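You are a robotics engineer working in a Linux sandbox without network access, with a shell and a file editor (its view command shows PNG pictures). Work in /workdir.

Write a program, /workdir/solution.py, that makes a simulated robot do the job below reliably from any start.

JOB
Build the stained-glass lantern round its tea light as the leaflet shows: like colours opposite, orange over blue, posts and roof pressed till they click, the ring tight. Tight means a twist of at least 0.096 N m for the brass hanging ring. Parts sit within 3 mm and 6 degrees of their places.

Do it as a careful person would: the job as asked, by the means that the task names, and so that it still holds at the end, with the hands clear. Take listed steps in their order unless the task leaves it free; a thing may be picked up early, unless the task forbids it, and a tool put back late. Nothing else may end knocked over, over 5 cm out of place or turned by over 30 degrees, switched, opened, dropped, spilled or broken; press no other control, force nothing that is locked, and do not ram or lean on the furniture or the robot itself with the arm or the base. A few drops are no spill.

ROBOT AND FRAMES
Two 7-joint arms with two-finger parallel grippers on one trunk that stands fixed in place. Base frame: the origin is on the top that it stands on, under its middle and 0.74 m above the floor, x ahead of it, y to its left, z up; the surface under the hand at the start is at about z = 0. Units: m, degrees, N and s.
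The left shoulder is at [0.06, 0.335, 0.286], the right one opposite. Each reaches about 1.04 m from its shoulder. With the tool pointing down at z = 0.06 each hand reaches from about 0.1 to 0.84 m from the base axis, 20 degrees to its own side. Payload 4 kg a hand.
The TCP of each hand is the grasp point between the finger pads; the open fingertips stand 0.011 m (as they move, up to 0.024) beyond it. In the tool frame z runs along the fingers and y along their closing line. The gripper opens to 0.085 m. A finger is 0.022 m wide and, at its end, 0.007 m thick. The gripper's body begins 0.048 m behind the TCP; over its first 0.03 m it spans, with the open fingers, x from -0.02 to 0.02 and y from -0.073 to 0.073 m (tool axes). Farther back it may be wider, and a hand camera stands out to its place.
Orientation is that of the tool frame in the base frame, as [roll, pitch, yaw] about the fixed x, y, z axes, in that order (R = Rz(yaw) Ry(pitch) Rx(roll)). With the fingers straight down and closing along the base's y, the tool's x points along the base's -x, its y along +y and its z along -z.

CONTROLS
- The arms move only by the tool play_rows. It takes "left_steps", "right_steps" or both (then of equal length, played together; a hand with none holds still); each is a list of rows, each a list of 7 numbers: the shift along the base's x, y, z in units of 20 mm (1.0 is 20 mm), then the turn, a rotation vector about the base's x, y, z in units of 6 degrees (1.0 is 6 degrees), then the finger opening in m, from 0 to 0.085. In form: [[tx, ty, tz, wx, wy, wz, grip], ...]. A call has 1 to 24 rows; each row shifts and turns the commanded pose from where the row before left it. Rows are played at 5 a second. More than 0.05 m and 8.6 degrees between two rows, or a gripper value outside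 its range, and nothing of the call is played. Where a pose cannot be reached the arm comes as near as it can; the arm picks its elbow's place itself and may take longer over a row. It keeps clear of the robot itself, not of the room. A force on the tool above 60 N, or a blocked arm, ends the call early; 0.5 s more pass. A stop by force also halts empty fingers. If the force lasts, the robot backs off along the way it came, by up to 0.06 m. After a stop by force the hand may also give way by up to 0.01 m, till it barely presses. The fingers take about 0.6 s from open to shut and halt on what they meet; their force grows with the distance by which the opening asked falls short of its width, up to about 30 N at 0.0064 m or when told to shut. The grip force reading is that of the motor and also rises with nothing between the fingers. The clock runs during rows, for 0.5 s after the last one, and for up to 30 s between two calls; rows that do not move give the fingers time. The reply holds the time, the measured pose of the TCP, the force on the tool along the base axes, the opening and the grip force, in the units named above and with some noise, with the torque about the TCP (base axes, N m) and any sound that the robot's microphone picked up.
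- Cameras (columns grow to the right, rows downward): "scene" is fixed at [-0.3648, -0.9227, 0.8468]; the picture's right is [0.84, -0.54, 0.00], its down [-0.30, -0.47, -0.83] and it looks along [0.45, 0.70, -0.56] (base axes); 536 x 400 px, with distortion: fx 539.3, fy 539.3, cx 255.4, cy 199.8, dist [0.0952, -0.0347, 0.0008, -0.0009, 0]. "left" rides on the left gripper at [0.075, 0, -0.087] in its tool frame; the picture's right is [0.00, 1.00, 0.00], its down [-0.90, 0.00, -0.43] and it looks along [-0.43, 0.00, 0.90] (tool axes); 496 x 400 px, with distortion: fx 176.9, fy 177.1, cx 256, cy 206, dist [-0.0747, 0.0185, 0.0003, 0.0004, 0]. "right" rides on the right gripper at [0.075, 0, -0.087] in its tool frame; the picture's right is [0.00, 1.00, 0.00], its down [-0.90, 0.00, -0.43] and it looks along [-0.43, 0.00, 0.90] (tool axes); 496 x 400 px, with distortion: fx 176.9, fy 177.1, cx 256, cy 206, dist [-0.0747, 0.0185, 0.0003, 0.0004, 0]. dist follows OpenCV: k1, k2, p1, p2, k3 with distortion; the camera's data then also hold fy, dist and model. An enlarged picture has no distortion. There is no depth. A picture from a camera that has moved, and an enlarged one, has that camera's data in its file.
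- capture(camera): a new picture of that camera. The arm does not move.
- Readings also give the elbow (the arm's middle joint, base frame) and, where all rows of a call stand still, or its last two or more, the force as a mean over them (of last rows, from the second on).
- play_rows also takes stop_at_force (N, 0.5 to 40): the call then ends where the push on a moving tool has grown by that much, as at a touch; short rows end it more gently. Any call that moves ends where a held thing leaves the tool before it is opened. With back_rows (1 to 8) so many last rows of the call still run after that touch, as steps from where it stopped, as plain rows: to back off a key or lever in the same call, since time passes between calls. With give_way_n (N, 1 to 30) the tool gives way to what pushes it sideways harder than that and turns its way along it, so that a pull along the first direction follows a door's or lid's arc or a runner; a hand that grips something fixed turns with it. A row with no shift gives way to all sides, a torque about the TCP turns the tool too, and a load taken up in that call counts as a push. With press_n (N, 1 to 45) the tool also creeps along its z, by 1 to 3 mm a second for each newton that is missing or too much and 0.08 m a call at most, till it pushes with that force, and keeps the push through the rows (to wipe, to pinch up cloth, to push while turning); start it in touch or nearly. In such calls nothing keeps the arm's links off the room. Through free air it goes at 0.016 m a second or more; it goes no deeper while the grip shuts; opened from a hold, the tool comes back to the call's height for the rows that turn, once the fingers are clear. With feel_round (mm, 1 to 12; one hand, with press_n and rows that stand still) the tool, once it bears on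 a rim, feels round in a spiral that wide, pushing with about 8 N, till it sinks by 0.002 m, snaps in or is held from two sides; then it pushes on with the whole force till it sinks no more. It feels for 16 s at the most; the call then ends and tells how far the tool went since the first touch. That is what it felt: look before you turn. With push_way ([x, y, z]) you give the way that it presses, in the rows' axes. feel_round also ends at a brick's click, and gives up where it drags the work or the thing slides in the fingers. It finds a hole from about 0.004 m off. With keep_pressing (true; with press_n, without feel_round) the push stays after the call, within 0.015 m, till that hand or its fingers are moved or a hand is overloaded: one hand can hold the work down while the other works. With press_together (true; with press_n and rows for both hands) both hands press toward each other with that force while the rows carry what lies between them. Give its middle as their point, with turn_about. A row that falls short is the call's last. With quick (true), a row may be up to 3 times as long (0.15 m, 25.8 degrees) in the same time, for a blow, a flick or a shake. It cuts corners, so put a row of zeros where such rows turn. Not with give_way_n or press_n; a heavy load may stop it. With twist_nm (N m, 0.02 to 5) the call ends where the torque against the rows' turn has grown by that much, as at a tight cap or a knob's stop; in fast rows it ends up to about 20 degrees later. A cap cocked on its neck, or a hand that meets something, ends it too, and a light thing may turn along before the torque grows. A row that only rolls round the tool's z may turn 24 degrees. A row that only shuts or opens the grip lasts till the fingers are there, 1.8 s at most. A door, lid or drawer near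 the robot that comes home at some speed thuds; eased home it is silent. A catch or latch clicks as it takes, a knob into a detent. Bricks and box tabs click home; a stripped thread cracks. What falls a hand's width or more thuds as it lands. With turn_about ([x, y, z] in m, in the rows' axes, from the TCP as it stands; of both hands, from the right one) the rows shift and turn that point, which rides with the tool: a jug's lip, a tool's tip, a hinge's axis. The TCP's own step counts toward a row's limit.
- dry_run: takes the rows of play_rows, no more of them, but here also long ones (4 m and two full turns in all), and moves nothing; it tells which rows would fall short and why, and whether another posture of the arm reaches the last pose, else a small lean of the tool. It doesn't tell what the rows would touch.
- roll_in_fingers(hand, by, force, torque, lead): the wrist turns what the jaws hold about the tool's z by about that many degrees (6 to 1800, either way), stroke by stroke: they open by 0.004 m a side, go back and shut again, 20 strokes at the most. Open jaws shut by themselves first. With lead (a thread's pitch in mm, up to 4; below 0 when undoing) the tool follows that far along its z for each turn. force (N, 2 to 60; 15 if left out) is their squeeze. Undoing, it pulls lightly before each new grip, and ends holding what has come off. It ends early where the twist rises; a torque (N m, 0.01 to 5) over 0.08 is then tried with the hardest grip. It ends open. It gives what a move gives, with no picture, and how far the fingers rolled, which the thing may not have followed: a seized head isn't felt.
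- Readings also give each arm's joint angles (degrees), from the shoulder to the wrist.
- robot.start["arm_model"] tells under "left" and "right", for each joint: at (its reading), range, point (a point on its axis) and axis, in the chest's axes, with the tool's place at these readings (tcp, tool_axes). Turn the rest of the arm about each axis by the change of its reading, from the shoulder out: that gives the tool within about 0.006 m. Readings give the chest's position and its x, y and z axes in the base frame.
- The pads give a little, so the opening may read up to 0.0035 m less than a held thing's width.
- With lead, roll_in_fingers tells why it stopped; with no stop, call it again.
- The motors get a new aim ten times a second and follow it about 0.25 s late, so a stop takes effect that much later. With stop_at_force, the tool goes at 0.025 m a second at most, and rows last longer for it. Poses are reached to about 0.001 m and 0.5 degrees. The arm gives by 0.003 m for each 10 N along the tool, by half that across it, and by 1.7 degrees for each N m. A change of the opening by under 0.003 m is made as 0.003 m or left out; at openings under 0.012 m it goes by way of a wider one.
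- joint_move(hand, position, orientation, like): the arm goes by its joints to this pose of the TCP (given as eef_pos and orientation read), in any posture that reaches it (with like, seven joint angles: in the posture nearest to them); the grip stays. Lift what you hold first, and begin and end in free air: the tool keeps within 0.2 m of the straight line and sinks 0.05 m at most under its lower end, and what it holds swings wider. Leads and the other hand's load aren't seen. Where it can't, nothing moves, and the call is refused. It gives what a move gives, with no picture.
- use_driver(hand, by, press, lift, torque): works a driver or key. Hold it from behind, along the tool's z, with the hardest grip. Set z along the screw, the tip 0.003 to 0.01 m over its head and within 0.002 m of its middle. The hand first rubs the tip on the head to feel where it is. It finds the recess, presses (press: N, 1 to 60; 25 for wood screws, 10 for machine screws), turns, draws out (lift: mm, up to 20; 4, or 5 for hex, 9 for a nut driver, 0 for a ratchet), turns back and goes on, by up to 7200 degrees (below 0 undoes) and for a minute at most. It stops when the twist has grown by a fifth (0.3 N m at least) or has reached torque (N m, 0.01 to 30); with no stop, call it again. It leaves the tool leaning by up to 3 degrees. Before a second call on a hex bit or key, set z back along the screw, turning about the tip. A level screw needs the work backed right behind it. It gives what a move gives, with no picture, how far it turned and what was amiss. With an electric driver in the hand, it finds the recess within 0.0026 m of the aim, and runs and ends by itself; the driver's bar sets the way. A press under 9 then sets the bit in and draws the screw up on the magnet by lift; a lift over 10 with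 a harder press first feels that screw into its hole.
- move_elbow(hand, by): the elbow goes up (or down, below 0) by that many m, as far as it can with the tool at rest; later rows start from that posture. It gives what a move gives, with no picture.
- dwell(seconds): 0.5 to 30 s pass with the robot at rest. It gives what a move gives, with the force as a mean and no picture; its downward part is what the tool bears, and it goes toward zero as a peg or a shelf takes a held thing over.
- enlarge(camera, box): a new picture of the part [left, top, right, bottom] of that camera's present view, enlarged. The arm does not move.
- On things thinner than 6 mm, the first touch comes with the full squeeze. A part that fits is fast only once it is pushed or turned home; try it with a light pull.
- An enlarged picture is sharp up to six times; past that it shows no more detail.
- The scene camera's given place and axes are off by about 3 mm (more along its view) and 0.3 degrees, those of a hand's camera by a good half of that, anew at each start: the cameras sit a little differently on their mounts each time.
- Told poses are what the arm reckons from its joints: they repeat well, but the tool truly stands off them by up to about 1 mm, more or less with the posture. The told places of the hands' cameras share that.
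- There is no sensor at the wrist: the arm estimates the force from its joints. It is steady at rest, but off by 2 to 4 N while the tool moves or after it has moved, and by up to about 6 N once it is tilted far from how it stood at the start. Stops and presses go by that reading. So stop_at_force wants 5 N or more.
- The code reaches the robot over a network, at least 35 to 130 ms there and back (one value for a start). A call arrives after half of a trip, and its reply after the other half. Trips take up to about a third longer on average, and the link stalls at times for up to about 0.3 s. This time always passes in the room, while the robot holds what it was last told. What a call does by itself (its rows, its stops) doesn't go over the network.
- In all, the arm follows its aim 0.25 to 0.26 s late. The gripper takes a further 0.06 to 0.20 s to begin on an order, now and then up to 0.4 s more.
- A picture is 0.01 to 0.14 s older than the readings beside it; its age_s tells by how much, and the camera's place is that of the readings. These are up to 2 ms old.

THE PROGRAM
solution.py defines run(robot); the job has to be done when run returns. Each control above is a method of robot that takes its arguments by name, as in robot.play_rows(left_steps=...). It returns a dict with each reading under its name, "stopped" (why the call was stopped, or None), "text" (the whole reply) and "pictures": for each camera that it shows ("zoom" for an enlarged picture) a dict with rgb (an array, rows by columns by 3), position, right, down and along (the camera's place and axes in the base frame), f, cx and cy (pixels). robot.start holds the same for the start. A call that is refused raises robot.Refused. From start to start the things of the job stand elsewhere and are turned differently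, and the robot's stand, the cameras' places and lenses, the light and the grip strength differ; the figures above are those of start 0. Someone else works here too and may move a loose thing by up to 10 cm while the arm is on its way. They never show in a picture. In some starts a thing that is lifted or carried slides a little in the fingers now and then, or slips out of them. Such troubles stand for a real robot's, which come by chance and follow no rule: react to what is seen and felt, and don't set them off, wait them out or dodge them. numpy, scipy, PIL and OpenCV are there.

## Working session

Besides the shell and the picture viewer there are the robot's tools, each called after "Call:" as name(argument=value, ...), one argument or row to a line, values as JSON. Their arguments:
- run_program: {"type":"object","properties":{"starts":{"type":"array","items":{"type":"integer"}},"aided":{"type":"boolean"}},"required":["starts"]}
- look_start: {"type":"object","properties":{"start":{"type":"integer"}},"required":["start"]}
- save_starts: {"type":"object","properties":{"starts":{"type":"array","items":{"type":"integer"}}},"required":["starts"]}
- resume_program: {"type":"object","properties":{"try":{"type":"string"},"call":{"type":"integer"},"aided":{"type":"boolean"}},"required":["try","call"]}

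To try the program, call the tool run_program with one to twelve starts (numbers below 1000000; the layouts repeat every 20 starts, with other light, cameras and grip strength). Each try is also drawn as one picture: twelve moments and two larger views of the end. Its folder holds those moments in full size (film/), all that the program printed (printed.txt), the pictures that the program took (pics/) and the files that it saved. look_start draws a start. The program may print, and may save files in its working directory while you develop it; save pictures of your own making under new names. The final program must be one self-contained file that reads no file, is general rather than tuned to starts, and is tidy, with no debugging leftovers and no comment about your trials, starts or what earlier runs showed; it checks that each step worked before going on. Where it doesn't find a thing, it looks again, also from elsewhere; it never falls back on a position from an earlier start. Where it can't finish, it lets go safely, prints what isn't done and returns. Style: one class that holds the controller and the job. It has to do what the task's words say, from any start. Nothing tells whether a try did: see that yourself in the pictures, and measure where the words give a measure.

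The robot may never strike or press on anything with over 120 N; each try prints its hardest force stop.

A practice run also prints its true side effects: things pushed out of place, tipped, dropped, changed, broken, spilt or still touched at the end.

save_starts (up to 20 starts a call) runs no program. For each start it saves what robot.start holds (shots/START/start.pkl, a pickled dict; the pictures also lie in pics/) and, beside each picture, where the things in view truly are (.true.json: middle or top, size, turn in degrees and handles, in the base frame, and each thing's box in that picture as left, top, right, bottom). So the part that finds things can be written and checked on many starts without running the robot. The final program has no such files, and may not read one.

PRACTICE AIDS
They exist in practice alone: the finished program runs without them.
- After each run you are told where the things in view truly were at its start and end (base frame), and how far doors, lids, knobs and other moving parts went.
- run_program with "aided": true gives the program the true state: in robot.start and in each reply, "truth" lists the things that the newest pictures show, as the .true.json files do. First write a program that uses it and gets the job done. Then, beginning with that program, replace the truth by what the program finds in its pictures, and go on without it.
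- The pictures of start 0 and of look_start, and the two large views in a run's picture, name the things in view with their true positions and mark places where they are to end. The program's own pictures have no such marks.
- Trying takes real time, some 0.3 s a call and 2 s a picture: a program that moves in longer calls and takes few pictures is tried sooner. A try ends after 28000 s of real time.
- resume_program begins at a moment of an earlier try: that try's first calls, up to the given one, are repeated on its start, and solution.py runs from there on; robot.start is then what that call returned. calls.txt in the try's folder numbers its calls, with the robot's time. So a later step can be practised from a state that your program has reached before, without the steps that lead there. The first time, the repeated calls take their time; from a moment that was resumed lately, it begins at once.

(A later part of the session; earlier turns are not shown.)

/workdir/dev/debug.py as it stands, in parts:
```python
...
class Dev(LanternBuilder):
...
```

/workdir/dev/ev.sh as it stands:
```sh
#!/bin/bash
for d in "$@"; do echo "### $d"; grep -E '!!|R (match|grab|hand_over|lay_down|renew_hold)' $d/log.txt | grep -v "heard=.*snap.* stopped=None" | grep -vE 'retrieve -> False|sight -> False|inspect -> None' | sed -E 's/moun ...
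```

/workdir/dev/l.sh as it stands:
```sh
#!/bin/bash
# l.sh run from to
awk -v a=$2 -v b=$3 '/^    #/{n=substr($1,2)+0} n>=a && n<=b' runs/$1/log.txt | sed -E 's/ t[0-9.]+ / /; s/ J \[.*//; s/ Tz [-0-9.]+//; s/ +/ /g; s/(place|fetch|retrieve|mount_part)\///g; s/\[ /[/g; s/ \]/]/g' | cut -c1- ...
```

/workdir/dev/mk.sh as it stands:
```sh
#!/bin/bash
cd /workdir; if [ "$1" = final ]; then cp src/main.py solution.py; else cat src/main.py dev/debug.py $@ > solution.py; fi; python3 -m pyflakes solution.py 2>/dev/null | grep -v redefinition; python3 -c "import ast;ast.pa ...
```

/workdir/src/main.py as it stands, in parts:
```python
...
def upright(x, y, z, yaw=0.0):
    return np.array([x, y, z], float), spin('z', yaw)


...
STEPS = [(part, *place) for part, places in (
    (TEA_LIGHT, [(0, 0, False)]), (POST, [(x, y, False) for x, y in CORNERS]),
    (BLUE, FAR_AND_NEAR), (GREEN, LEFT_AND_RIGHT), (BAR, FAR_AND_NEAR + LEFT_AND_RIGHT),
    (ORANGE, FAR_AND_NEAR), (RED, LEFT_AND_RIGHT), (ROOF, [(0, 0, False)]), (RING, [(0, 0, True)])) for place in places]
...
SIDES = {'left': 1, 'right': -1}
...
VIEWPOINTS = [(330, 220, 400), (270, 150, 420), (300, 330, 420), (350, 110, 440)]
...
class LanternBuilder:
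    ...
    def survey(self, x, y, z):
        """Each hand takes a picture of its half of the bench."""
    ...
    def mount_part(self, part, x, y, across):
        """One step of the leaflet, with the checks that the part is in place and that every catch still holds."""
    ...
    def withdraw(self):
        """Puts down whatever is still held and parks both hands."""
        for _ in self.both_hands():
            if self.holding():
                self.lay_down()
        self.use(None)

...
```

Call:
run_program(
  starts=[9,0,2,3,18,5,6,4,1],
)

```text
start 9: the program ran to its end; ended at 136 s after 81 calls; force stops 0; side effects: none; picture: runs/037_start9/film.png
truly, at the start (base frame, m): white tea light middle [0.32, 0.2, 0.023], turned -90.0 degrees; tall blue pane middle [0.213, 0.065, 0.045], turned 0.0 degrees; grey glazing bar middle [0.213, 0.245, 0.028], turned 0.0 degrees; short orange pane middle [0.213, -0.165, 0.035], turned 0.0 degrees; tall blue pane middle [0.213, 0.11, 0.045], turned 0.0 degrees; grey glazing bar middle [0.213, 0.285, 0.028], turned 0.0 degrees; short orange pane middle [0.213, -0.21, 0.035], turned 0.0 degrees; tall green pane middle [0.213, 0.155, 0.045], turned 0.0 degrees; grey glazing bar middle [0.213, 0.325, 0.028], turned 0.0 degrees; short red pane middle [0.213, -0.255, 0.035], turned 0.0 degrees; tall green pane middle [0.213, 0.2, 0.045], turned 0.0 degrees; grey glazing bar middle [0.213, 0.365, 0.028], turned 0.0 degrees; short red pane middle [0.213, -0.3, 0.035], turned 0.0 degrees; grooved lantern post middle [0.273, -0.365, 0.073], turned -90.0 degrees; grooved lantern post middle [0.273, -0.425, 0.073], turned -90.0 degrees; grooved lantern post middle [0.217, -0.365, 0.073],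 turned -90.0 degrees
truly, at the end (base frame, m): white tea light middle [0.23, -0.051, 0.037], turned -60.0 degrees; tall blue pane middle [0.213, 0.065, 0.045], turned 0.0 degrees; grey glazing bar middle [0.213, 0.245, 0.028], turned 0.0 degrees; short orange pane middle [0.213, -0.165, 0.035], turned 0.0 degrees; tall blue pane middle [0.213, 0.11, 0.045], turned 0.0 degrees; grey glazing bar middle [0.213, 0.285, 0.028], turned 0.0 degrees; short orange pane middle [0.213, -0.21, 0.035], turned 0.0 degrees; tall green pane middle [0.213, 0.155, 0.045], turned 0.0 degrees; grey glazing bar middle [0.213, 0.325, 0.028], turned 0.0 degrees; short red pane middle [0.213, -0.255, 0.035], turned 0.0 degrees; tall green pane middle [0.213, 0.2, 0.045], turned 0.0 degrees; grey glazing bar middle [0.213, 0.365, 0.028], turned 0.0 degrees; short red pane middle [0.213, -0.3, 0.035], turned 0.0 degrees; grooved lantern post middle [0.273, -0.365, 0.073], turned -90.0 degrees; grooved lantern post middle [0.273, -0.425, 0.073], turned -90.0 degrees; grooved lantern post middle [0.217, -0.365, 0.073], turned -90.0 degrees
place 1 322 322
t 136.4 calls 81 pictures 21 clicks 0

start 0: the program ran to its end; ended at 153 s after 92 calls; force stops 0; side effects: none; picture: runs/037_start0/film.png
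truly, at the start (base frame, m): white tea light middle [0.32, 0.2, 0.023], turned -90.0 degrees; tall blue pane middle [0.213, 0.065, 0.045], turned 0.0 degrees; grey glazing bar middle [0.213, 0.245, 0.028], turned 0.0 degrees; short orange pane middle [0.213, -0.165, 0.035], turned 0.0 degrees; tall blue pane middle [0.213, 0.11, 0.045], turned 0.0 degrees; grey glazing bar middle [0.213, 0.285, 0.028], turned 0.0 degrees; short orange pane middle [0.213, -0.21, 0.035], turned 0.0 degrees; tall green pane middle [0.213, 0.155, 0.045], turned 0.0 degrees; grey glazing bar middle [0.213, 0.325, 0.028], turned 0.0 degrees; short red pane middle [0.213, -0.255, 0.035], turned 0.0 degrees; tall green pane middle [0.213, 0.2, 0.045], turned 0.0 degrees; grey glazing bar middle [0.213, 0.365, 0.028], turned 0.0 degrees; short red pane middle [0.213, -0.3, 0.035], turned 0.0 degrees; grooved lantern post middle [0.273, -0.365, 0.073], turned -90.0 degrees; grooved lantern post middle [0.273, -0.425, 0.073], turned -90.0 degrees; grooved lantern post middle [0.217, -0.365, 0.073], turned -90.0 degrees
truly, at the end (base frame, m): white tea light middle [0.276, 0.15, 0.033], turned -90.0 degrees; tall blue pane middle [0.213, 0.065, 0.045], turned 0.0 degrees; grey glazing bar middle [0.213, 0.245, 0.028], turned 0.0 degrees; short orange pane middle [0.213, -0.165, 0.035], turned 0.0 degrees; tall blue pane middle [0.213, 0.11, 0.045], turned 0.0 degrees; grey glazing bar middle [0.213, 0.285, 0.028], turned 0.0 degrees; short orange pane middle [0.213, -0.21, 0.035], turned 0.0 degrees; tall green pane middle [0.213, 0.155, 0.045], turned 0.0 degrees; grey glazing bar middle [0.213, 0.325, 0.028], turned 0.0 degrees; short red pane middle [0.213, -0.255, 0.035], turned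 0.0 degrees; tall green pane middle [0.213, 0.2, 0.045], turned 0.0 degrees; grey glazing bar middle [0.213, 0.365, 0.028], turned 0.0 degrees; short red pane middle [0.213, -0.3, 0.035], turned 0.0 degrees; grooved lantern post middle [0.273, -0.365, 0.073], turned -90.0 degrees; grooved lantern post middle [0.273, -0.425, 0.073], turned -90.0 degrees; grooved lantern post middle [0.217, -0.365, 0.073], turned -90.0 degrees
place 3 274 150
Traceback (most recent call last):
  File "solution.py", line 1462, in run
    d.mount_part(*first)
    ~~~~~~~~~~~~^^^^^^^^
  File "solution.py", line 1414, in g
    r = f(self, *a, **k)
  File "solution.py", line 1289, in mount_part
    self.fetch(part)
    ~~~~~~~~~~^^^^^^
  File "solution.py", line 1414, in g
    r = f(self, *a, **k)
  File "solution.py", line 1141, in fetch
    raise RuntimeError(f'no {part.name} could be found and picked up')
RuntimeError: no tea light could be found and picked up

t 152.7 calls 92 pictures 31 clicks 0

start 2: the program ran to its end; ended at 125 s after 79 calls; force stops 0; side effects: none; picture: runs/037_start2/film.png
truly, at the start (base frame, m): white tea light middle [0.32, 0.2, 0.023], turned -90.0 degrees; tall blue pane middle [0.213, 0.065, 0.045], turned 0.0 degrees; grey glazing bar middle [0.213, 0.245, 0.028], turned 0.0 degrees; short orange pane middle [0.213, -0.165, 0.035], turned 0.0 degrees; tall blue pane middle [0.213, 0.11, 0.045], turned 0.0 degrees; grey glazing bar middle [0.213, 0.285, 0.028], turned 0.0 degrees; short orange pane middle [0.213, -0.21, 0.035], turned 0.0 degrees; tall green pane middle [0.213, 0.155, 0.045], turned 0.0 degrees; grey glazing bar middle [0.213, 0.325, 0.028], turned 0.0 degrees; short red pane middle [0.213, -0.255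, 0.035], turned 0.0 degrees; tall green pane middle [0.213, 0.2, 0.045], turned 0.0 degrees; grey glazing bar middle [0.213, 0.365, 0.028], turned 0.0 degrees; short red pane middle [0.213, -0.3, 0.035], turned 0.0 degrees; grooved lantern post middle [0.273, -0.365, 0.073], turned -90.0 degrees; grooved lantern post middle [0.273, -0.425, 0.073], turned -90.0 degrees; grooved lantern post middle [0.217, -0.365, 0.073], turned -90.0 degrees
truly, at the end (base frame, m): white tea light middle [0.23, -0.05, 0.037], turned -90.0 degrees; tall blue pane middle [0.213, 0.065, 0.045], turned 0.0 degrees; grey glazing bar middle [0.213, 0.245, 0.028], turned 0.0 degrees; short orange pane middle [0.213, -0.165, 0.035], turned 0.0 degrees; tall blue pane middle [0.213, 0.11, 0.045], turned 0.0 degrees; grey glazing bar middle [0.213, 0.285, 0.028], turned 0.0 degrees; short orange pane middle [0.213, -0.21, 0.035], turned 0.0 degrees; tall green pane middle [0.213, 0.155, 0.045], turned 0.0 degrees; grey glazing bar middle [0.213, 0.325, 0.028], turned 0.0 degrees; short red pane middle [0.213, -0.255, 0.035], turned 0.0 degrees; tall green pane middle [0.213, 0.2, 0.045], turned 0.0 degrees; grey glazing bar middle [0.213, 0.365, 0.028], turned 0.0 degrees; short red pane middle [0.213, -0.3, 0.035], turned 0.0 degrees; grooved lantern post middle [0.273, -0.365, 0.073], turned -90.0 degrees; grooved lantern post middle [0.273, -0.425, 0.073], turned -90.0 degrees; grooved lantern post middle [0.217, -0.365, 0.073], turned -90.0 degrees
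place 4 362 200
t 125.1 calls 79 pictures 21 clicks 0

start 3: the program ran to its end; ended at 159 s after 101 calls; force stops 0; side effects: none; picture: runs/037_start3/film.png
truly, at the start (base frame, m): white tea light middle [0.32, 0.2, 0.023], turned -90.0 degrees; tall blue pane middle [0.213, 0.065, 0.045], turned 0.0 degrees; grey glazing bar middle [0.213, 0.245, 0.028], turned 0.0 degrees; short orange pane middle [0.213, -0.165, 0.035], turned 0.0 degrees; tall blue pane middle [0.213, 0.11, 0.045], turned 0.0 degrees; grey glazing bar middle [0.213, 0.285, 0.028], turned 0.0 degrees; short orange pane middle [0.213, -0.21, 0.035], turned 0.0 degrees; tall green pane middle [0.213, 0.155, 0.045], turned 0.0 degrees; grey glazing bar middle [0.213, 0.325, 0.028], turned 0.0 degrees; short red pane middle [0.213, -0.255, 0.035], turned 0.0 degrees; tall green pane middle [0.213, 0.2, 0.045], turned 0.0 degrees; grey glazing bar middle [0.213, 0.365, 0.028], turned 0.0 degrees; short red pane middle [0.213, -0.3, 0.035], turned 0.0 degrees; grooved lantern post middle [0.273, -0.365, 0.073], turned -90.0 degrees; grooved lantern post middle [0.273, -0.425, 0.073], turned -90.0 degrees; grooved lantern post middle [0.217, -0.365, 0.073], turned -90.0 degrees
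truly, at the end (base frame, m): white tea light middle [0.23, -0.051, 0.037], turned -90.0 degrees; tall blue pane middle [0.213, 0.065, 0.045], turned 0.0 degrees; grey glazing bar middle [0.213, 0.245, 0.028], turned 0.0 degrees; short orange pane middle [0.213, -0.165, 0.035], turned 0.0 degrees; tall blue pane middle [0.213, 0.11, 0.045], turned 0.0 degrees; grey glazing bar middle [0.213, 0.285, 0.028], turned 0.0 degrees; short orange pane middle [0.213, -0.21, 0.035], turned 0.0 degrees; tall green pane middle [0.213, 0.155, 0.045], turned 0.0 degrees; grey glazing bar middle [0.213, 0.325, 0.028], turned 0.0 degrees; short red pane middle [0.213, -0.255, 0.035], turned 0.0 degrees; tall green pane middle [0.213, 0.2, 0.045], turned 0.0 degrees; grey glazing bar middle [0.213, 0.365, 0.028], turned 0.0 degrees; short red pane middle [0.213, -0.3, 0.035], turned 0.0 degrees; grooved lantern post middle [0.273, -0.365, 0.073], turned -90.0 degrees; grooved lantern post middle [0.273, -0.425, 0.073], turned -90.0 degrees; grooved lantern post middle [0.217, -0.365, 0.073], turned -90.0 degrees
place 5 281 290
t 159.5 calls 101 pictures 25 clicks 0

start 18: the program ran to its end; ended at 129 s after 83 calls; force stops 0; side effects: none; picture: runs/037_start18/film.png
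truly, at the start (base frame, m): white tea light middle [0.32, 0.2, 0.023], turned -90.0 degrees; tall blue pane middle [0.213, 0.065, 0.045], turned 0.0 degrees; grey glazing bar middle [0.213, 0.245, 0.028], turned 0.0 degrees; short orange pane middle [0.213, -0.165, 0.035], turned 0.0 degrees; tall blue pane middle [0.213, 0.11, 0.045], turned 0.0 degrees; grey glazing bar middle [0.213, 0.285, 0.028], turned 0.0 degrees; short orange pane middle [0.213, -0.21, 0.035], turned 0.0 degrees; tall green pane middle [0.213, 0.155, 0.045], turned 0.0 degrees; grey glazing bar middle [0.213, 0.325, 0.028], turned 0.0 degrees; short red pane middle [0.213, -0.255, 0.035], turned 0.0 degrees; tall green pane middle [0.213, 0.2, 0.045], turned 0.0 degrees; grey glazing bar middle [0.213, 0.365, 0.028], turned 0.0 degrees; short red pane middle [0.213, -0.3, 0.035], turned 0.0 degrees; grooved lantern post middle [0.273, -0.365, 0.073], turned -90.0 degrees; grooved lantern post middle [0.273, -0.425, 0.073], turned -90.0 degrees; grooved lantern post middle [0.217, -0.365, 0.073], turned -90.0 degrees
truly, at the end (base frame, m): white tea light middle [0.23, -0.05, 0.037], turned 0.0 degrees; tall blue pane middle [0.213, 0.065, 0.045], turned 0.0 degrees; grey glazing bar middle [0.213, 0.245, 0.028], turned 0.0 degrees; short orange pane middle [0.213, -0.165, 0.035], turned 0.0 degrees; tall blue pane middle [0.213, 0.11, 0.045], turned 0.0 degrees; grey glazing bar middle [0.213, 0.285, 0.028], turned 0.0 degrees; short orange pane middle [0.213, -0.21, 0.035], turned 0.0 degrees; tall green pane middle [0.213, 0.155, 0.045], turned 0.0 degrees; grey glazing bar middle [0.213, 0.325, 0.028], turned 0.0 degrees; short red pane middle [0.213, -0.255, 0.035], turned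 0.0 degrees; tall green pane middle [0.213, 0.2, 0.045], turned 0.0 degrees; grey glazing bar middle [0.213, 0.365, 0.028], turned 0.0 degrees; short red pane middle [0.213, -0.3, 0.035], turned 0.0 degrees; grooved lantern post middle [0.273, -0.365, 0.073], turned -90.0 degrees; grooved lantern post middle [0.273, -0.425, 0.073], turned -90.0 degrees; grooved lantern post middle [0.217, -0.365, 0.073], turned -90.0 degrees
place 6 345 250
t 129.3 calls 83 pictures 21 clicks 0

start 5: the program ran to its end; ended at 156 s after 96 calls; force stops 0; side effects: none; picture: runs/037_start5/film.png
truly, at the start (base frame, m): white tea light middle [0.32, 0.2, 0.023], turned -90.0 degrees; tall blue pane middle [0.213, 0.065, 0.045], turned 0.0 degrees; grey glazing bar middle [0.213, 0.245, 0.028], turned 0.0 degrees; short orange pane middle [0.213, -0.165, 0.035], turned 0.0 degrees; tall blue pane middle [0.213, 0.11, 0.045], turned 0.0 degrees; grey glazing bar middle [0.213, 0.285, 0.028], turned 0.0 degrees; short orange pane middle [0.213, -0.21, 0.035], turned 0.0 degrees; tall green pane middle [0.213, 0.155, 0.045], turned 0.0 degrees; grey glazing bar middle [0.213, 0.325, 0.028], turned 0.0 degrees; short red pane middle [0.213, -0.255, 0.035], turned 0.0 degrees; tall green pane middle [0.213, 0.2, 0.045], turned 0.0 degrees; grey glazing bar middle [0.213, 0.365, 0.028], turned 0.0 degrees; short red pane middle [0.213, -0.3, 0.035], turned 0.0 degrees; grooved lantern post middle [0.273, -0.365, 0.073], turned -90.0 degrees; grooved lantern post middle [0.273, -0.425, 0.073], turned -90.0 degrees; grooved lantern post middle [0.217, -0.365, 0.073], turned -90.0 degrees
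truly, at the end (base frame, m): white tea light middle [0.23, -0.051, 0.037], turned -59.0 degrees; tall blue pane middle [0.213, 0.065, 0.045], turned 0.0 degrees; grey glazing bar middle [0.213, 0.245, 0.028], turned 0.0 degrees; short orange pane middle [0.213, -0.165, 0.035], turned 0.0 degrees; tall blue pane middle [0.213, 0.11, 0.045], turned 0.0 degrees; grey glazing bar middle [0.213, 0.285, 0.028], turned 0.0 degrees; short orange pane middle [0.213, -0.21, 0.035], turned 0.0 degrees; tall green pane middle [0.213, 0.155, 0.045], turned 0.0 degrees; grey glazing bar middle [0.213, 0.325, 0.028], turned 0.0 degrees; short red pane middle [0.213, -0.255, 0.035], turned 0.0 degrees; tall green pane middle [0.213, 0.2, 0.045], turned 0.0 degrees; grey glazing bar middle [0.213, 0.365, 0.028], turned 0.0 degrees; short red pane middle [0.213, -0.3, 0.035], turned 0.0 degrees; grooved lantern post middle [0.273, -0.365, 0.073], turned -90.0 degrees; grooved lantern post middle [0.273, -0.425, 0.073], turned -90.0 degrees; grooved lantern post middle [0.217, -0.365, 0.073], turned -90.0 degrees
place 7 285 245
t 155.9 calls 96 pictures 25 clicks 0

start 6: the program ran to its end; ended at 132 s after 81 calls; force stops 0; side effects: none; picture: runs/037_start6/film.png
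truly, at the start (base frame, m): white tea light middle [0.32, 0.2, 0.023], turned -90.0 degrees; tall blue pane middle [0.213, 0.065, 0.045], turned 0.0 degrees; grey glazing bar middle [0.213, 0.245, 0.028], turned 0.0 degrees; short orange pane middle [0.213, -0.165, 0.035], turned 0.0 degrees; tall blue pane middle [0.213, 0.11, 0.045], turned 0.0 degrees; grey glazing bar middle [0.213, 0.285, 0.028], turned 0.0 degrees; short orange pane middle [0.213, -0.21, 0.035], turned 0.0 degrees; tall green pane middle [0.213, 0.155, 0.045], turned 0.0 degrees; grey glazing bar middle [0.213, 0.325, 0.028], turned 0.0 degrees; short red pane middle [0.213, -0.255, 0.035], turned 0.0 degrees; tall green pane middle [0.213, 0.2, 0.045], turned 0.0 degrees; grey glazing bar middle [0.213, 0.365, 0.028], turned 0.0 degrees; short red pane middle [0.213, -0.3, 0.035], turned 0.0 degrees; grooved lantern post middle [0.273, -0.365, 0.073], turned -90.0 degrees; grooved lantern post middle [0.273, -0.425, 0.073], turned -90.0 degrees; grooved lantern post middle [0.217, -0.365, 0.073], turned -90.0 degrees
truly, at the end (base frame, m): white tea light middle [0.23, -0.05, 0.037], turned -31.0 degrees; tall blue pane middle [0.213, 0.065, 0.045], turned 0.0 degrees; grey glazing bar middle [0.213, 0.245, 0.028], turned 0.0 degrees; short orange pane middle [0.213, -0.165, 0.035], turned 0.0 degrees; tall blue pane middle [0.213, 0.11, 0.045], turned 0.0 degrees; grey glazing bar middle [0.213, 0.285, 0.028], turned 0.0 degrees; short orange pane middle [0.213, -0.21, 0.035], turned 0.0 degrees; tall green pane middle [0.213, 0.155, 0.045], turned 0.0 degrees; grey glazing bar middle [0.213, 0.325, 0.028], turned 0.0 degrees; short red pane middle [0.213, -0.255, 0.035], turned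 0.0 degrees; tall green pane middle [0.213, 0.2, 0.045], turned 0.0 degrees; grey glazing bar middle [0.213, 0.365, 0.028], turned 0.0 degrees; short red pane middle [0.213, -0.3, 0.035], turned 0.0 degrees; grooved lantern post middle [0.273, -0.365, 0.073], turned -90.0 degrees; grooved lantern post middle [0.273, -0.425, 0.073], turned -90.0 degrees; grooved lantern post middle [0.217, -0.365, 0.073], turned -90.0 degrees
place 8 300 243
t 132.2 calls 81 pictures 21 clicks 0

start 4: the program ran to its end; ended at 165 s after 102 calls; force stops 0; side effects: none; picture: runs/037_start4/film.png
truly, at the start (base frame, m): white tea light middle [0.32, 0.2, 0.023], turned -90.0 degrees; tall blue pane middle [0.213, 0.065, 0.045], turned 0.0 degrees; grey glazing bar middle [0.213, 0.245, 0.028], turned 0.0 degrees; short orange pane middle [0.213, -0.165, 0.035], turned 0.0 degrees; tall blue pane middle [0.213, 0.11, 0.045], turned 0.0 degrees; grey glazing bar middle [0.213, 0.285, 0.028], turned 0.0 degrees; short orange pane middle [0.213, -0.21, 0.035], turned 0.0 degrees; tall green pane middle [0.213, 0.155, 0.045], turned 0.0 degrees; grey glazing bar middle [0.213, 0.325, 0.028], turned 0.0 degrees; short red pane middle [0.213, -0.255, 0.035], turned 0.0 degrees; tall green pane middle [0.213, 0.2, 0.045], turned 0.0 degrees; grey glazing bar middle [0.213, 0.365, 0.028], turned 0.0 degrees; short red pane middle [0.213, -0.3, 0.035], turned 0.0 degrees; grooved lantern post middle [0.273, -0.365, 0.073], turned -90.0 degrees; grooved lantern post middle [0.273, -0.425, 0.073], turned -90.0 degrees; grooved lantern post middle [0.217, -0.365, 0.073], turned -90.0 degrees
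truly, at the end (base frame, m): white tea light middle [0.23, -0.05, 0.037], turned -60.0 degrees; tall blue pane middle [0.213, 0.065, 0.045], turned 0.0 degrees; grey glazing bar middle [0.213, 0.245, 0.028], turned 0.0 degrees; short orange pane middle [0.213, -0.165, 0.035], turned 0.0 degrees; tall blue pane middle [0.213, 0.11, 0.045], turned 0.0 degrees; grey glazing bar middle [0.213, 0.285, 0.028], turned 0.0 degrees; short orange pane middle [0.213, -0.21, 0.035], turned 0.0 degrees; tall green pane middle [0.213, 0.155, 0.045], turned 0.0 degrees; grey glazing bar middle [0.213, 0.325, 0.028], turned 0.0 degrees; short red pane middle [0.213, -0.255, 0.035], turned 0.0 degrees; tall green pane middle [0.213, 0.2, 0.045], turned 0.0 degrees; grey glazing bar middle [0.213, 0.365, 0.028], turned 0.0 degrees; short red pane middle [0.213, -0.3, 0.035], turned 0.0 degrees; grooved lantern post middle [0.273, -0.365, 0.073], turned -90.0 degrees; grooved lantern post middle [0.273, -0.425, 0.073], turned -90.0 degrees; grooved lantern post middle [0.217, -0.365, 0.073], turned -90.0 degrees
place 9 272 222
t 164.9 calls 102 pictures 25 clicks 0

start 1: the program ran to its end; ended at 160 s after 102 calls; force stops 0; side effects: none; picture: runs/037_start1/film.png
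truly, at the start (base frame, m): white tea light middle [0.32, 0.2, 0.023], turned -90.0 degrees; tall blue pane middle [0.213, 0.065, 0.045], turned 0.0 degrees; grey glazing bar middle [0.213, 0.245, 0.028], turned 0.0 degrees; short orange pane middle [0.213, -0.165, 0.035], turned 0.0 degrees; tall blue pane middle [0.213, 0.11, 0.045], turned 0.0 degrees; grey glazing bar middle [0.213, 0.285, 0.028], turned 0.0 degrees; short orange pane middle [0.213, -0.21, 0.035], turned 0.0 degrees; tall green pane middle [0.213, 0.155, 0.045], turned 0.0 degrees; grey glazing bar middle [0.213, 0.325, 0.028], turned 0.0 degrees; short red pane middle [0.213, -0.255, 0.035], turned 0.0 degrees; tall green pane middle [0.213, 0.2, 0.045], turned 0.0 degrees; grey glazing bar middle [0.213, 0.365, 0.028], turned 0.0 degrees; short red pane middle [0.213, -0.3, 0.035], turned 0.0 degrees; grooved lantern post middle [0.273, -0.365, 0.073], turned -90.0 degrees; grooved lantern post middle [0.273, -0.425, 0.073], turned -90.0 degrees; grooved lantern post middle [0.217, -0.365, 0.073], turned -90.0 degrees
truly, at the end (base frame, m): white tea light middle [0.23, -0.051, 0.037], turned -120.0 degrees; tall blue pane middle [0.213, 0.065, 0.045], turned 0.0 degrees; grey glazing bar middle [0.213, 0.245, 0.028], turned 0.0 degrees; short orange pane middle [0.213, -0.165, 0.035], turned 0.0 degrees; tall blue pane middle [0.213, 0.11, 0.045], turned 0.0 degrees; grey glazing bar middle [0.213, 0.285, 0.028], turned 0.0 degrees; short orange pane middle [0.213, -0.21, 0.035], turned 0.0 degrees; tall green pane middle [0.213, 0.155, 0.045], turned 0.0 degrees; grey glazing bar middle [0.213, 0.325, 0.028], turned 0.0 degrees; short red pane middle [0.213, -0.255, 0.035], turned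 0.0 degrees; tall green pane middle [0.213, 0.2, 0.045], turned 0.0 degrees; grey glazing bar middle [0.213, 0.365, 0.028], turned 0.0 degrees; short red pane middle [0.213, -0.3, 0.035], turned 0.0 degrees; grooved lantern post middle [0.273, -0.365, 0.073], turned -90.0 degrees; grooved lantern post middle [0.273, -0.425, 0.073], turned -90.0 degrees; grooved lantern post middle [0.217, -0.365, 0.073], turned -90.0 degrees
place 11 280 300
t 160.3 calls 102 pictures 25 clicks 0
```

```bash
cd /workdir; cat dev/h3.py | head -40; cat dev/r1.py | head -40; awk '{print $1,$2,$4}' runs/034_start510/calls.txt | sed -n 500,562p | tr '\n' ';'; ls runs/034_start510 runs/034_start510/pics | head -20; ls runs/034_start510/pics | tail -70 | tr '\n' ' '
```

```text
# ======== practice: tip the ring over near its place and fetch it again
def run(robot):
    d = Dev(robot)
    rng = np.random.default_rng(int(abs(robot.start['left_eef_pos'][0]) * 1e5) % 1000 + SALT)
    del STEPS[:]
    STEPS.extend([(RING, 0, 0, True)] * 19)
    d.mount_part = lambda *a: None
    def ring():
        d.picture([0, 0, 495, 399])
        return [(t['centre'], t.get('yaw'), t.get('tilt')) for t in d.reading.get('truth') or [] if 'ring' in t['name']]
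    try:
        d.build(); d.done = 18
        d.fetch(RING)
        for k in range(CYCLES):
            spot = np.array([rng.uniform(270, 340), rng.uniform(120, 300), d.board + rng.uniform(60, 110)])
            if d.hand == 'right':
                d.lay_down(); d.survey(*VIEWPOINTS[0]); d.fetch(RING)
            d.travel((spot, pointing_down(rng.uniform(40, 130), rng.uniform(35, 55))))
            d.part = None; d.set_grip(45); d.move(raised(d.aim[d.hand], 60))
            d.spots['ring'] = []
            _log(f'  !! DROP cycle {k} #{d.calls}')
            d.fetch(RING)
            print('cycle', k, 'ok', d.hand, d.calls, 'load', d.load()[0].round(), ring())
        d.withdraw()
    except Exception:
        print(_tb.format_exc()[-300:])


def run(robot):
    d = Dev.__new__(Dev); d.robot = robot; d.reading = dict(robot.start)
    d.__dict__.update(_pickle.load(open(f'/workdir/runs/{RUN}/state{STEP:02d}.pkl', 'rb')))
    d.lens = _pickle.load(open('/workdir/dev/lens_' + RUN.split('start')[1] + '.pkl', 'rb'))
    robot.start.update({h + '_joint angles': j for h, j in d.lens.pop('J').items()})
    d.hand = HAND; d.part = d.hold = d.clarity = d.ends = None; d.aim = {h: d.tool(h) for h in SIDES}
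    d.grip = {h: min(85, 1000 * d.reading[h + '_opening']) for h in SIDES}
    d.surveys, d.spots, d.chance = [None], {STEPS[STEP][0].name: []}, np.random.default_rng(0)
    try:
        for step in STEPS[STEP:LAST + 1]:
            d.mount_part(*step); d.done += 1
        d.withdraw()
    except Exception:
        print(_tb.format_exc()[-700:])
    print('done', d.done, 't', d.reading['t'], 'calls', d.calls, 'pictures', d.n, 'clicks', d.clicks)
500 683.1 play_rows;501 684.3 play_rows;502 685.9 play_rows;503 686.0 enlarge;504 690.6 play_rows;505 693.2 play_rows;506 693.3 enlarge;507 699.6 play_rows;508 701.4 play_rows;509 701.5 enlarge;510 706.5 play_rows;511 706.6 enlarge;512 709.0 play_rows;513 711.1 play_rows;514 711.1 enlarge;515 713.7 play_rows;516 717.3 play_rows;517 717.4 enlarge;518 723.9 play_rows;519 724.9 play_rows;520 725.0 enlarge;521 725.8 play_rows;522 726.8 play_rows;523 727.6 play_rows;524 728.8 play_rows;525 730.0 play_rows;526 731.8 play_rows;527 736.6 play_rows;528 738.6 play_rows;529 739.5 move_elbow;530 745.1 joint_move;531 747.3 play_rows;532 747.4 enlarge;533 749.6 play_rows;534 751.9 play_rows;535 751.9 enlarge;536 754.2 play_rows;537 757.9 play_rows;538 757.9 enlarge;539 764.5 play_rows;540 765.5 play_rows;541 765.6 enlarge;542 766.5 play_rows;543 767.5 play_rows;544 768.2 play_rows;545 769.9 play_rows;546 771.1 play_rows;547 773.1 play_rows;548 774.2 play_rows;549 775.2 play_rows;550 776.0 play_rows;551 776.9 play_rows;552 778.1 play_rows;553 779.7 play_rows;554 784.5 play_rows;555 784.6 enlarge;556 786.6 play_rows;557 788.6 play_rows;558 788.6 enlarge;559 790.7 play_rows;560 794.3 play_rows;561 794.3 enlarge;562 801.0 play_rows;runs/034_start510:
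calls.txt
film
film.png
pics
printed.txt
solution.py

runs/034_start510/pics:
000_left.json
000_left.png
000_right.json
000_right.png
000_scene.json
000_scene.png
002_zoom.json
002_zoom.png
003_zoom.json
003_zoom.png
007_zoom.json
553_zoom.json 553_zoom.png 556_zoom.json 556_zoom.png 559_zoom.json 559_zoom.png 562_zoom.json 562_zoom.png 565_zoom.json 565_zoom.png 568_zoom.json 568_zoom.png 571_zoom.json 571_zoom.png 584_zoom.json 584_zoom.png 587_zoom.json 587_zoom.png 590_zoom.json 590_zoom.png 593_zoom.json 593_zoom.png 608_zoom.json 608_zoom.png 611_zoom.json 611_zoom.png 614_zoom.json 614_zoom.png 617_zoom.json 617_zoom.png 636_zoom.json 636_zoom.png 639_zoom.json 639_zoom.png 642_zoom.json 642_zoom.png 645_zoom.json 645_zoom.png 664_zoom.json 664_zoom.png 667_zoom.json 667_zoom.png 670_zoom.json 670_zoom.png 673_zoom.json 673_zoom.png 692_zoom.json 692_zoom.png 695_zoom.json 695_zoom.png 698_zoom.json 698_zoom.png 701_zoom.json 701_zoom.png 715_zoom.json 715_zoom.png 719_zoom.json 719_zoom.png 722_zoom.json 722_zoom.png 725_zoom.json 725_zoom.png 743_zoom.json 743_zoom.png 746_zoom.json 746_zoom.png 750_zoom.json 750_zoom.png 753_zoom.json 753_zoom.png 
```

```bash
cd /workdir; grep -E ' M |!!' runs/037_start0/log.txt | tail -12 | cut -c1-150; ls runs/037_start0/*.png | tail -20 | tr '\n' ' '
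```

```text
  M p006_00_inspect q=0.75 at [230.24 -50.69  26.99] yaw 0.1 change [0.07 0.49 0.03 0.   0.   0.01]
  M p007_00_inspect q=0.76 at [230.54 -50.75  26.78] yaw 0.0 change [ 0.31 -0.06 -0.21  0.    0.   -0.06]
  M p008_00_inspect q=0.74 at [230.41 -50.51  26.96] yaw 0.0 change [-0.14  0.24  0.18  0.    0.    0.01]
  M p009_00_inspect q=0.78 at [229.75 -49.91  28.58] yaw -0.0 change [-0.15  0.6  -0.12  0.    0.   -0.08]
  M p010_00_inspect q=0.76 at [229.74 -50.12  28.47] yaw 0.1 change [-0.01 -0.21 -0.11  0.    0.    0.12]
  M p011_00_inspect q=0.80 at [319.88 200.48  14.7 ] yaw 0.0 change [-1.01 -1.56  0.    0.    0.    0.  ]
  M p012_00_inspect q=0.70 at [319.32 200.04  14.7 ] yaw 0.0 change [-0.57 -0.45  0.    0.    0.    0.  ]
  M p013_00_check_hold q=0.54 at [319.5  199.83  14.7 ] yaw 0.2 change [0.19 0.08 0.   0.   0.   0.  ]
  !! PUT [273.94 149.92  38.6 ]
  M p022_00_inspect q=0.36 at [279.86 151.91  14.7 ] yaw 120.0 change [-1.53 -2.4   0.    0.    0.    0.  ]
  M p023_00_inspect q=0.22 at [279.87 152.1   14.7 ] yaw 120.0 change [ 0.16 -0.1   0.    0.    0.    0.  ]
  !! #71 step 0 inspect -> None
runs/037_start0/p012_00_inspect.png runs/037_start0/p013_00_check_hold.png runs/037_start0/p014_00_survey.png runs/037_start0/p015_00_survey.png runs/037_start0/p016_00_survey.png runs/037_start0/p017_00_survey.png runs/037_start0/p018_00_survey.png runs/037_start0/p019_00_survey.png runs/037_start0/p020_00_survey.png runs/037_start0/p021_00_survey.png runs/037_start0/p022_00_inspect.png runs/037_start0/p023_00_inspect.png runs/037_start0/p024_00_survey.png runs/037_start0/p025_00_survey.png runs/037_start0/p026_00_survey.png runs/037_start0/p027_00_survey.png runs/037_start0/p028_00_survey.png runs/037_start0/p029_00_survey.png runs/037_start0/p030_00_survey.png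 runs/037_start0/p031_00_survey.png 
```

```bash
cd /workdir; cat > dev/h4.py <<'EOF'


# ======== practice: from a moment at which only the ring is left
def resumed(robot):
    start = dict(robot.start); pics = {}
    for hand in SIDES:
        r = robot.capture(camera=hand)
        start.update({k: v for k, v in r.items() if k != 'pictures'}); pics[hand] = r['pictures'][hand]
    start['pictures'] = pics
    robot.start.update(start)
    d = Dev(robot)
    d.reading = dict(start)
    robot.start.update({'left_joint angles': [-4.8, 24.2, -45.6, 91.7, 18.1, 71.7, 136.0], 'right_joint angles': [-25.8, 31.8, -62.4, 86.4, 28.4, 79.0, 141.4]})
    d.board, d.ceiling, d.done = 15.0, 215.5, 18
    d.snaps = d.catches = 5
    d.lantern = upright(230, -50, 29, 0)
    d.survey(*VIEWPOINTS[0])
    return d
def run(robot):
    d = resumed(robot)
    try:
        PRE(d)
        d.mount_part(*STEPS[18]); d.done += 1
        d.withdraw()
    except Exception:
        print(_tb.format_exc()[-700:])
    print('done', d.done, 't', d.reading['t'], 'calls', d.calls, 'pictures', d.n, 'clicks', d.clicks)
def PRE(d): pass
EOF
dev/mk.sh dev/h4.py
```

```text
(no output)
```

Call:
resume_program(
  try="034_start510",
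  call=514,
)

```text
start 510: the program ran to its end; ended at 991 s after 208 calls; force stops 0; side effects: none; picture: runs/038_start510/film.png
truly, at the start (base frame, m): white tea light middle [0.32, 0.2, 0.023], turned -90.0 degrees; tall blue pane middle [0.213, 0.065, 0.045], turned 0.0 degrees; grey glazing bar middle [0.213, 0.245, 0.028], turned 0.0 degrees; short orange pane middle [0.213, -0.165, 0.035], turned 0.0 degrees; tall blue pane middle [0.213, 0.11, 0.045], turned 0.0 degrees; grey glazing bar middle [0.213, 0.285, 0.028], turned 0.0 degrees; short orange pane middle [0.213, -0.21, 0.035], turned 0.0 degrees; tall green pane middle [0.213, 0.155, 0.045], turned 0.0 degrees; grey glazing bar middle [0.213, 0.325, 0.028], turned 0.0 degrees; short red pane middle [0.213, -0.255, 0.035], turned 0.0 degrees; tall green pane middle [0.213, 0.2, 0.045], turned 0.0 degrees; grey glazing bar middle [0.213, 0.365, 0.028], turned 0.0 degrees; short red pane middle [0.213, -0.3, 0.035], turned 0.0 degrees; grooved lantern post middle [0.273, -0.365, 0.073], turned -90.0 degrees; grooved lantern post middle [0.273, -0.425, 0.073], turned -90.0 degrees; grooved lantern post middle [0.217, -0.365, 0.073], turned -90.0 degrees
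truly, at the end (base frame, m): tall blue pane middle [0.188, -0.05, 0.059], turned 90.0 degrees; short orange pane middle [0.188, -0.05, 0.111], turned -90.0 degrees; grey glazing bar middle [0.188, -0.05, 0.09], turned 90.0 degrees; tall green pane middle [0.231, -0.008, 0.059], turned 0.0 degrees; grey glazing bar middle [0.23, -0.092, 0.09], turned -1.0 degrees; short red pane middle [0.23, -0.092, 0.111], turned 0.0 degrees; tall green pane middle [0.23, -0.092, 0.059], turned 0.0 degrees; grey glazing bar middle [0.23, -0.008, 0.09], turned 0.0 degrees; short red pane middle [0.231, -0.008, 0.111], turned 0.0 degrees; grooved lantern post middle [0.272, -0.008, 0.077], turned -91.0 degrees; grooved lantern post middle [0.188, -0.008, 0.077], turned -90.0 degrees; grooved lantern post middle [0.272, -0.092, 0.077], turned -90.0 degrees; grooved lantern post middle [0.188, -0.092, 0.077], turned -91.0 degrees; copper lantern roof middle [0.23, -0.05, 0.158], turned -90.0 degrees; brass hanging ring middle [0.23, -0.05, 0.202], turned -2.0 degrees; lantern leaflet middle [0.524, 0.208, 0.133], turned -94.0 degrees
done 19 t 990.7 calls 206 pictures 61 clicks 5
```

```bash
cd /workdir; dev/ev.sh runs/038_start510; W=150 dev/l.sh 038_start510 0 75 | head -110
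```

```text
### runs/038_start510
 #1 travel l n7 tcp [361.7 220.2 288.4] F[-0.4, 0.3, 0.2] op 30.0
 M p002_18_calibrate q=0.77 at [363.37 220.8 286.66] yaw 180.0 change [-2.25 0.6 0.87 0. 0. 0.]
 #4 use/park l n9 tcp [359.8 320. 310.] F[-1.2, -0.7, -0.8] op 30.0
 #5 travel r n2 tcp [360.9 -219.6 289.5] F[0.9, -0.4, 0.7] op 30.3
 M p004_18_calibrate q=0.69 at [359.62 -219.63 289.94] yaw 179.7 change [1.35 -0.04 0.13 0. 0. 0.]
== step 18 ring (0, 0, True) call 7 t 717.5
 #8 find/use/park r n9 tcp [360. -320.8 310.5] F[-0.4, 0.1, 0.3] op 30.3
 #9 find/inspect/travel l n15 tcp [231.2 261.3 238.9] F[0.3, -2.2, 1.1] op 44.8
 M p005_18_inspect q=0.54 at [227.03 260.36 15.] yaw 95.0 change [-0.98 4.07 0. 0. 0. 5.14]
 #11 find/inspect l n24 tcp [231.4 260.5 120.8] F[0.9, 0.2, -1.3] op 44.8
 #12 find/inspect l n6 tcp [231.2 260.5 120.8] F[0.9, 0.1, -1.3] op 44.8
 M p006_18_inspect q=0.54 at [226.82 260.55 15.] yaw 95.0 change [0.21 0.19 0. 0. 0. 0.02]
 #14 shift_clear/travel l n13 tcp [233.2 260.5 93.1] F[-0.7, -0.9, 0.1] op 44.8
 #15 shift_clear/travel/park l n14 tcp [306.3 294.4 310.] F[-0.1, -0.5, 0.0] op 44.8
 #16 shift_clear/travel/park l n0 tcp [306.3 294.4 310.] F[-0.2, -0.3, 0.0] op 44.8
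 #17 shift_clear/travel/park l n0 tcp [359.9 319.8 309.7] F[-0.5, 0.6, 0.2] op 44.8
 #18 shift_clear/travel l n10 tcp [232.9 261.3 94.] F[-0.7, 1.0, 0.7] op 44.8
 #19 shift_clear/close_on l n1 tcp [233.2 261.3 94.2] F[-0.9, 1.0, 0.6] op 44.8
 #20 shift_clear/close_on l n7 tcp [233. 261.2 60.3] F[0.9, -1.5, -0.8] op 44.8
 #21 shift_clear/close_on l n1 tcp [233.1 261. 58.4] F[0.8, -2.0, 0.5] op 44.8
 #22 shift_clear/close_on/set_grip l n1 tcp [233.1 260.6 58.5] F[0.8, -1.9, 0.1] op 30.3
 R clear_spot [320. 240. 15.]
 #23 shift_clear/travel l n15 tcp [325.6 240.4 79.4] F[2.0, -1.2, -0.3] op 30.3
 #24 shift_clear l n11 tcp [326.1 240.7 58.5] F[-0.4, -0.9, 4.9] op 30.3
 #25 shift_clear/let_go/set_grip l n1 tcp [326.2 240.6 57.6] F[0.5, -1.4, 1.4] op 44.8
 #26 shift_clear/let_go l n5 tcp [326.2 240.8 90.5] F[1.4, -1.2, -2.1] op 44.8
 #27 survey/travel l n11 tcp [362.8 220.2 286.7] F[-1.0, -0.6, -0.1] op 29.6
 #29 survey/use/park l n9 tcp [359.8 319.9 310.8] F[-0.9, -0.8, -0.5] op 29.6
 #30 survey/travel r n7 tcp [359.6 -219.8 289.3] F[0.5, -1.2, 0.4] op 30.3
 #32 survey/travel r n8 tcp [299.4 -150.1 309.5] F[0.3, -0.9, 1.1] op 30.3
 #34 survey/use/park r n8 tcp [360.4 -320.5 310.1] F[-0.2, -0.1, 0.4] op 30.3
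 #35 survey/travel l n8 tcp [302.6 150.7 306.8] F[0.5, -0.9, -0.7] op 29.6
 #37 find/inspect/travel l n11 tcp [320.2 239.7 239.3] F[-0.6, -1.8, 0.1] op 44.8
 M p011_18_inspect q=0.40 at [319.52 239.2 15.] yaw 95.6 change [0.24 -0.35 0. 0. 0. 41.29]
 #39 find/inspect l n24 tcp [319.8 239.2 120.] F[-1.2, -1.2, 1.1] op 44.8
 #40 find/inspect l n6 tcp [319.9 239.3 94.6] F[-0.8, -0.3, 1.1] op 44.8
 M p012_18_inspect q=0.53 at [319.96 238.92 15.] yaw 95.0 change [-0.32 -0.41 0. 0. 0. -0.64]
 #42 pick/close_on l n1 tcp [319.7 239.3 94.6] F[-0.5, -0.6, 2.1] op 44.8
 #43 pick/close_on l n10 tcp [320.1 239.1 47.2] F[-1.3, -1.0, 0.0] op 44.8
 #44 pick/close_on l n1 tcp [320.1 238.9 43.7] F[-1.5, -0.9, 0.0] op 44.8
 #45 pick/close_on/set_grip l n1 tcp [320.1 238.7 43.9] F[-1.4, -1.0, 0.0] op 20.7
 M p013_18_check_hold q=0.52 at [319.94 239.02 15.] yaw 95.2 change [0.1 0.08 0. 0. 0. 0.]
 #47 pick/take_up l n6 tcp [319.7 238.8 70.8] foot [319.38 239.26 41.9] rot [0.55 0.1 95.2] F[-1.0, -1.1, -1.0] op 20.7
 R fetch -> None #47 t 793.3
 #48 sight/travel l n20 tcp [152.9 -49.9 240.2] foot [152.57 -49.92 211.3] rot [0. -0.16 179.6] F[1.5, -0.5, 0.0] op 20.7
 M p014_18_sight q=0.63 at [230.56 -50.15 29.] yaw 0.0 change [0.56 -0.15 0. 0. 0. 0.]
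 #50 insert l n2 tcp [231. -49.7 239.9] foot [230.62 -49.73 211.] rot [-0.16 0.16 -179.9] F[-0.7, -0.7, -1.7] op 20.7
 M p015_18_check_slide q=0.44 at [230.62 -49.71 211.] yaw -179.9 change [0. -0.02 0. 0. 0. 0.]
 M p015_18_check_slide q=0.44 at [230.62 -49.85 210.66] yaw 179.6 change [0. 0.12 4.66 -0. -0. -0.55]
 #52 insert/line_up l n2 tcp [230.2 -50.6 225.3] foot [229.87 -50.61 196.4] rot [-0. 0.16 -179.9] F[-1.0, -0.1, -0.8] op 20.7
 #53 insert/line_up l n1 tcp [230.5 -50.5 223.4] foot [230.17 -50.51 194.5] rot [-0. 0.16 -179.9] F[-0.5, -0.7, -0.6] op 20.7
 #54 insert/line_up l n1 tcp [231.6 -50.2 221.] foot [231.27 -50.21 192.1] rot [-0. 0.16 -179.9] F[-1.0, -0.5, -0.2] op 20.7
 #55 insert/line_up l n1 tcp [230.6 -50. 219.8] foot [230.27 -50.06 190.9] rot [-0. -0. -179.9] F[-0.1, -0.7, -0.3] op 20.7
 #56 insert/line_up l n1 tcp [230.4 -50.1 221.] foot [230.07 -50.16 192.1] rot [-0. -0. -179.9] F[-0.4, -0.4, -0.9] op 20.7
 #57 insert/line_up l n1 tcp [231.5 -50.7 219.8] foot [231.17 -50.71 190.9] rot [-0. 0.16 -179.9] F[-1.0, -1.1, -0.7] op 20.7
 #58 insert/line_up l n1 tcp [230.6 -49.8 220.8] foot [230.27 -49.86 191.9] rot [-0. -0. -179.9] F[-0.8, -1.9, -0.9] op 20.7
 #59 insert/line_up l n1 tcp [230.6 -50. 219.4] foot [230.27 -50.01 190.5] rot [-0. 0.16 -179.9] F[-2.0, -1.5, -0.7] op 20.7
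 #60 insert/sink l n5 tcp [231.4 -50. 216.5] foot [231.07 -50.06 187.6] rot [-0. -0. -179.9] F[-0.8, -1.4, 1.1] op 20.7
 S sink left 1.3
 #61 insert/sink l n1 tcp [231.4 -50. 216.5] foot [231.07 -50.06 187.6] rot [-0. -0. -179.9] F[-1.4, -1.3, 2.3] op 20.7
 S sink left 1.9
 #62 secure/start_thread l n24 tcp [230.1 -50.1 216.] foot [230.21 -49.92 187.1] rot [0.17 0.41 7.5] F[-4.0, -1.1, 1.2] op 20.7
 #63 secure/start_thread l n1 tcp [229.8 -49.9 215.9] foot [229.93 -49.79 187.] rot [0.1 0.4 -0.1] F[-4.1, -0.6, 0.5] op 20.7
 #64 secure/start_thread l n1 tcp [230.2 -49.9 216.] foot [230.33 -49.79 187.1] rot [0.1 0.4 -0.] F[-2.0, -1.2, -8.0] op 20.7
 #65 secure/start_thread/ease_off l n1 tcp [230.8 -50. 216.4] foot [230.93 -49.84 187.5] rot [0.2 0.4 0.1] F[-2.9, 0.9, -5.0] op 20.7
 #66 tighten/set_grip l n1 tcp [230.4 -50. 216.3] F[-0.7, -0.7, -1.6] op 44.8
 #67 tighten l n3 tcp [230.8 -50.2 216.4] F[-1.4, -1.4, -1.4] op 44.8
 #68 tighten/set_grip l n1 tcp [231.2 -49.8 217.4] F[-2.3, 1.8, 1.8] op 20.7
 #69 tighten l n4 tcp [231.3 -50.3 217.3] F[-0.9, 0.0, 0.9] op 20.7
 M p016_18_loop_lead q=0.40 at [228.61 -49.34 188.3] yaw -48.8 change [-2.85 -0.16 0. 0. -0. -26.02]
 R loop_lead -28.515400689673868
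 #71 tighten/set_grip l n1 tcp [231.3 -50.3 217.3] F[-0.4, -0.3, 1.0] op 45.1
 #72 tighten l n11 tcp [230.3 -51. 217.2] F[0.3, -0.7, 0.6] op 45.1
 #73 tighten/set_grip l n1 tcp [231.2 -50.3 216.7] F[-0.1, -0.7, 0.9] op 20.7
 #74 tighten l n4 tcp [230.8 -50.7 216.5] F[-2.7, -1.4, 0.2] op 20.7
 M p017_18_loop_lead q=0.42 at [231.84 -53.08 187.51] yaw 86.6 change [-2.49 -0.17 0. -0. -0. -22.]
 R loop_lead -24.496217069174705
```

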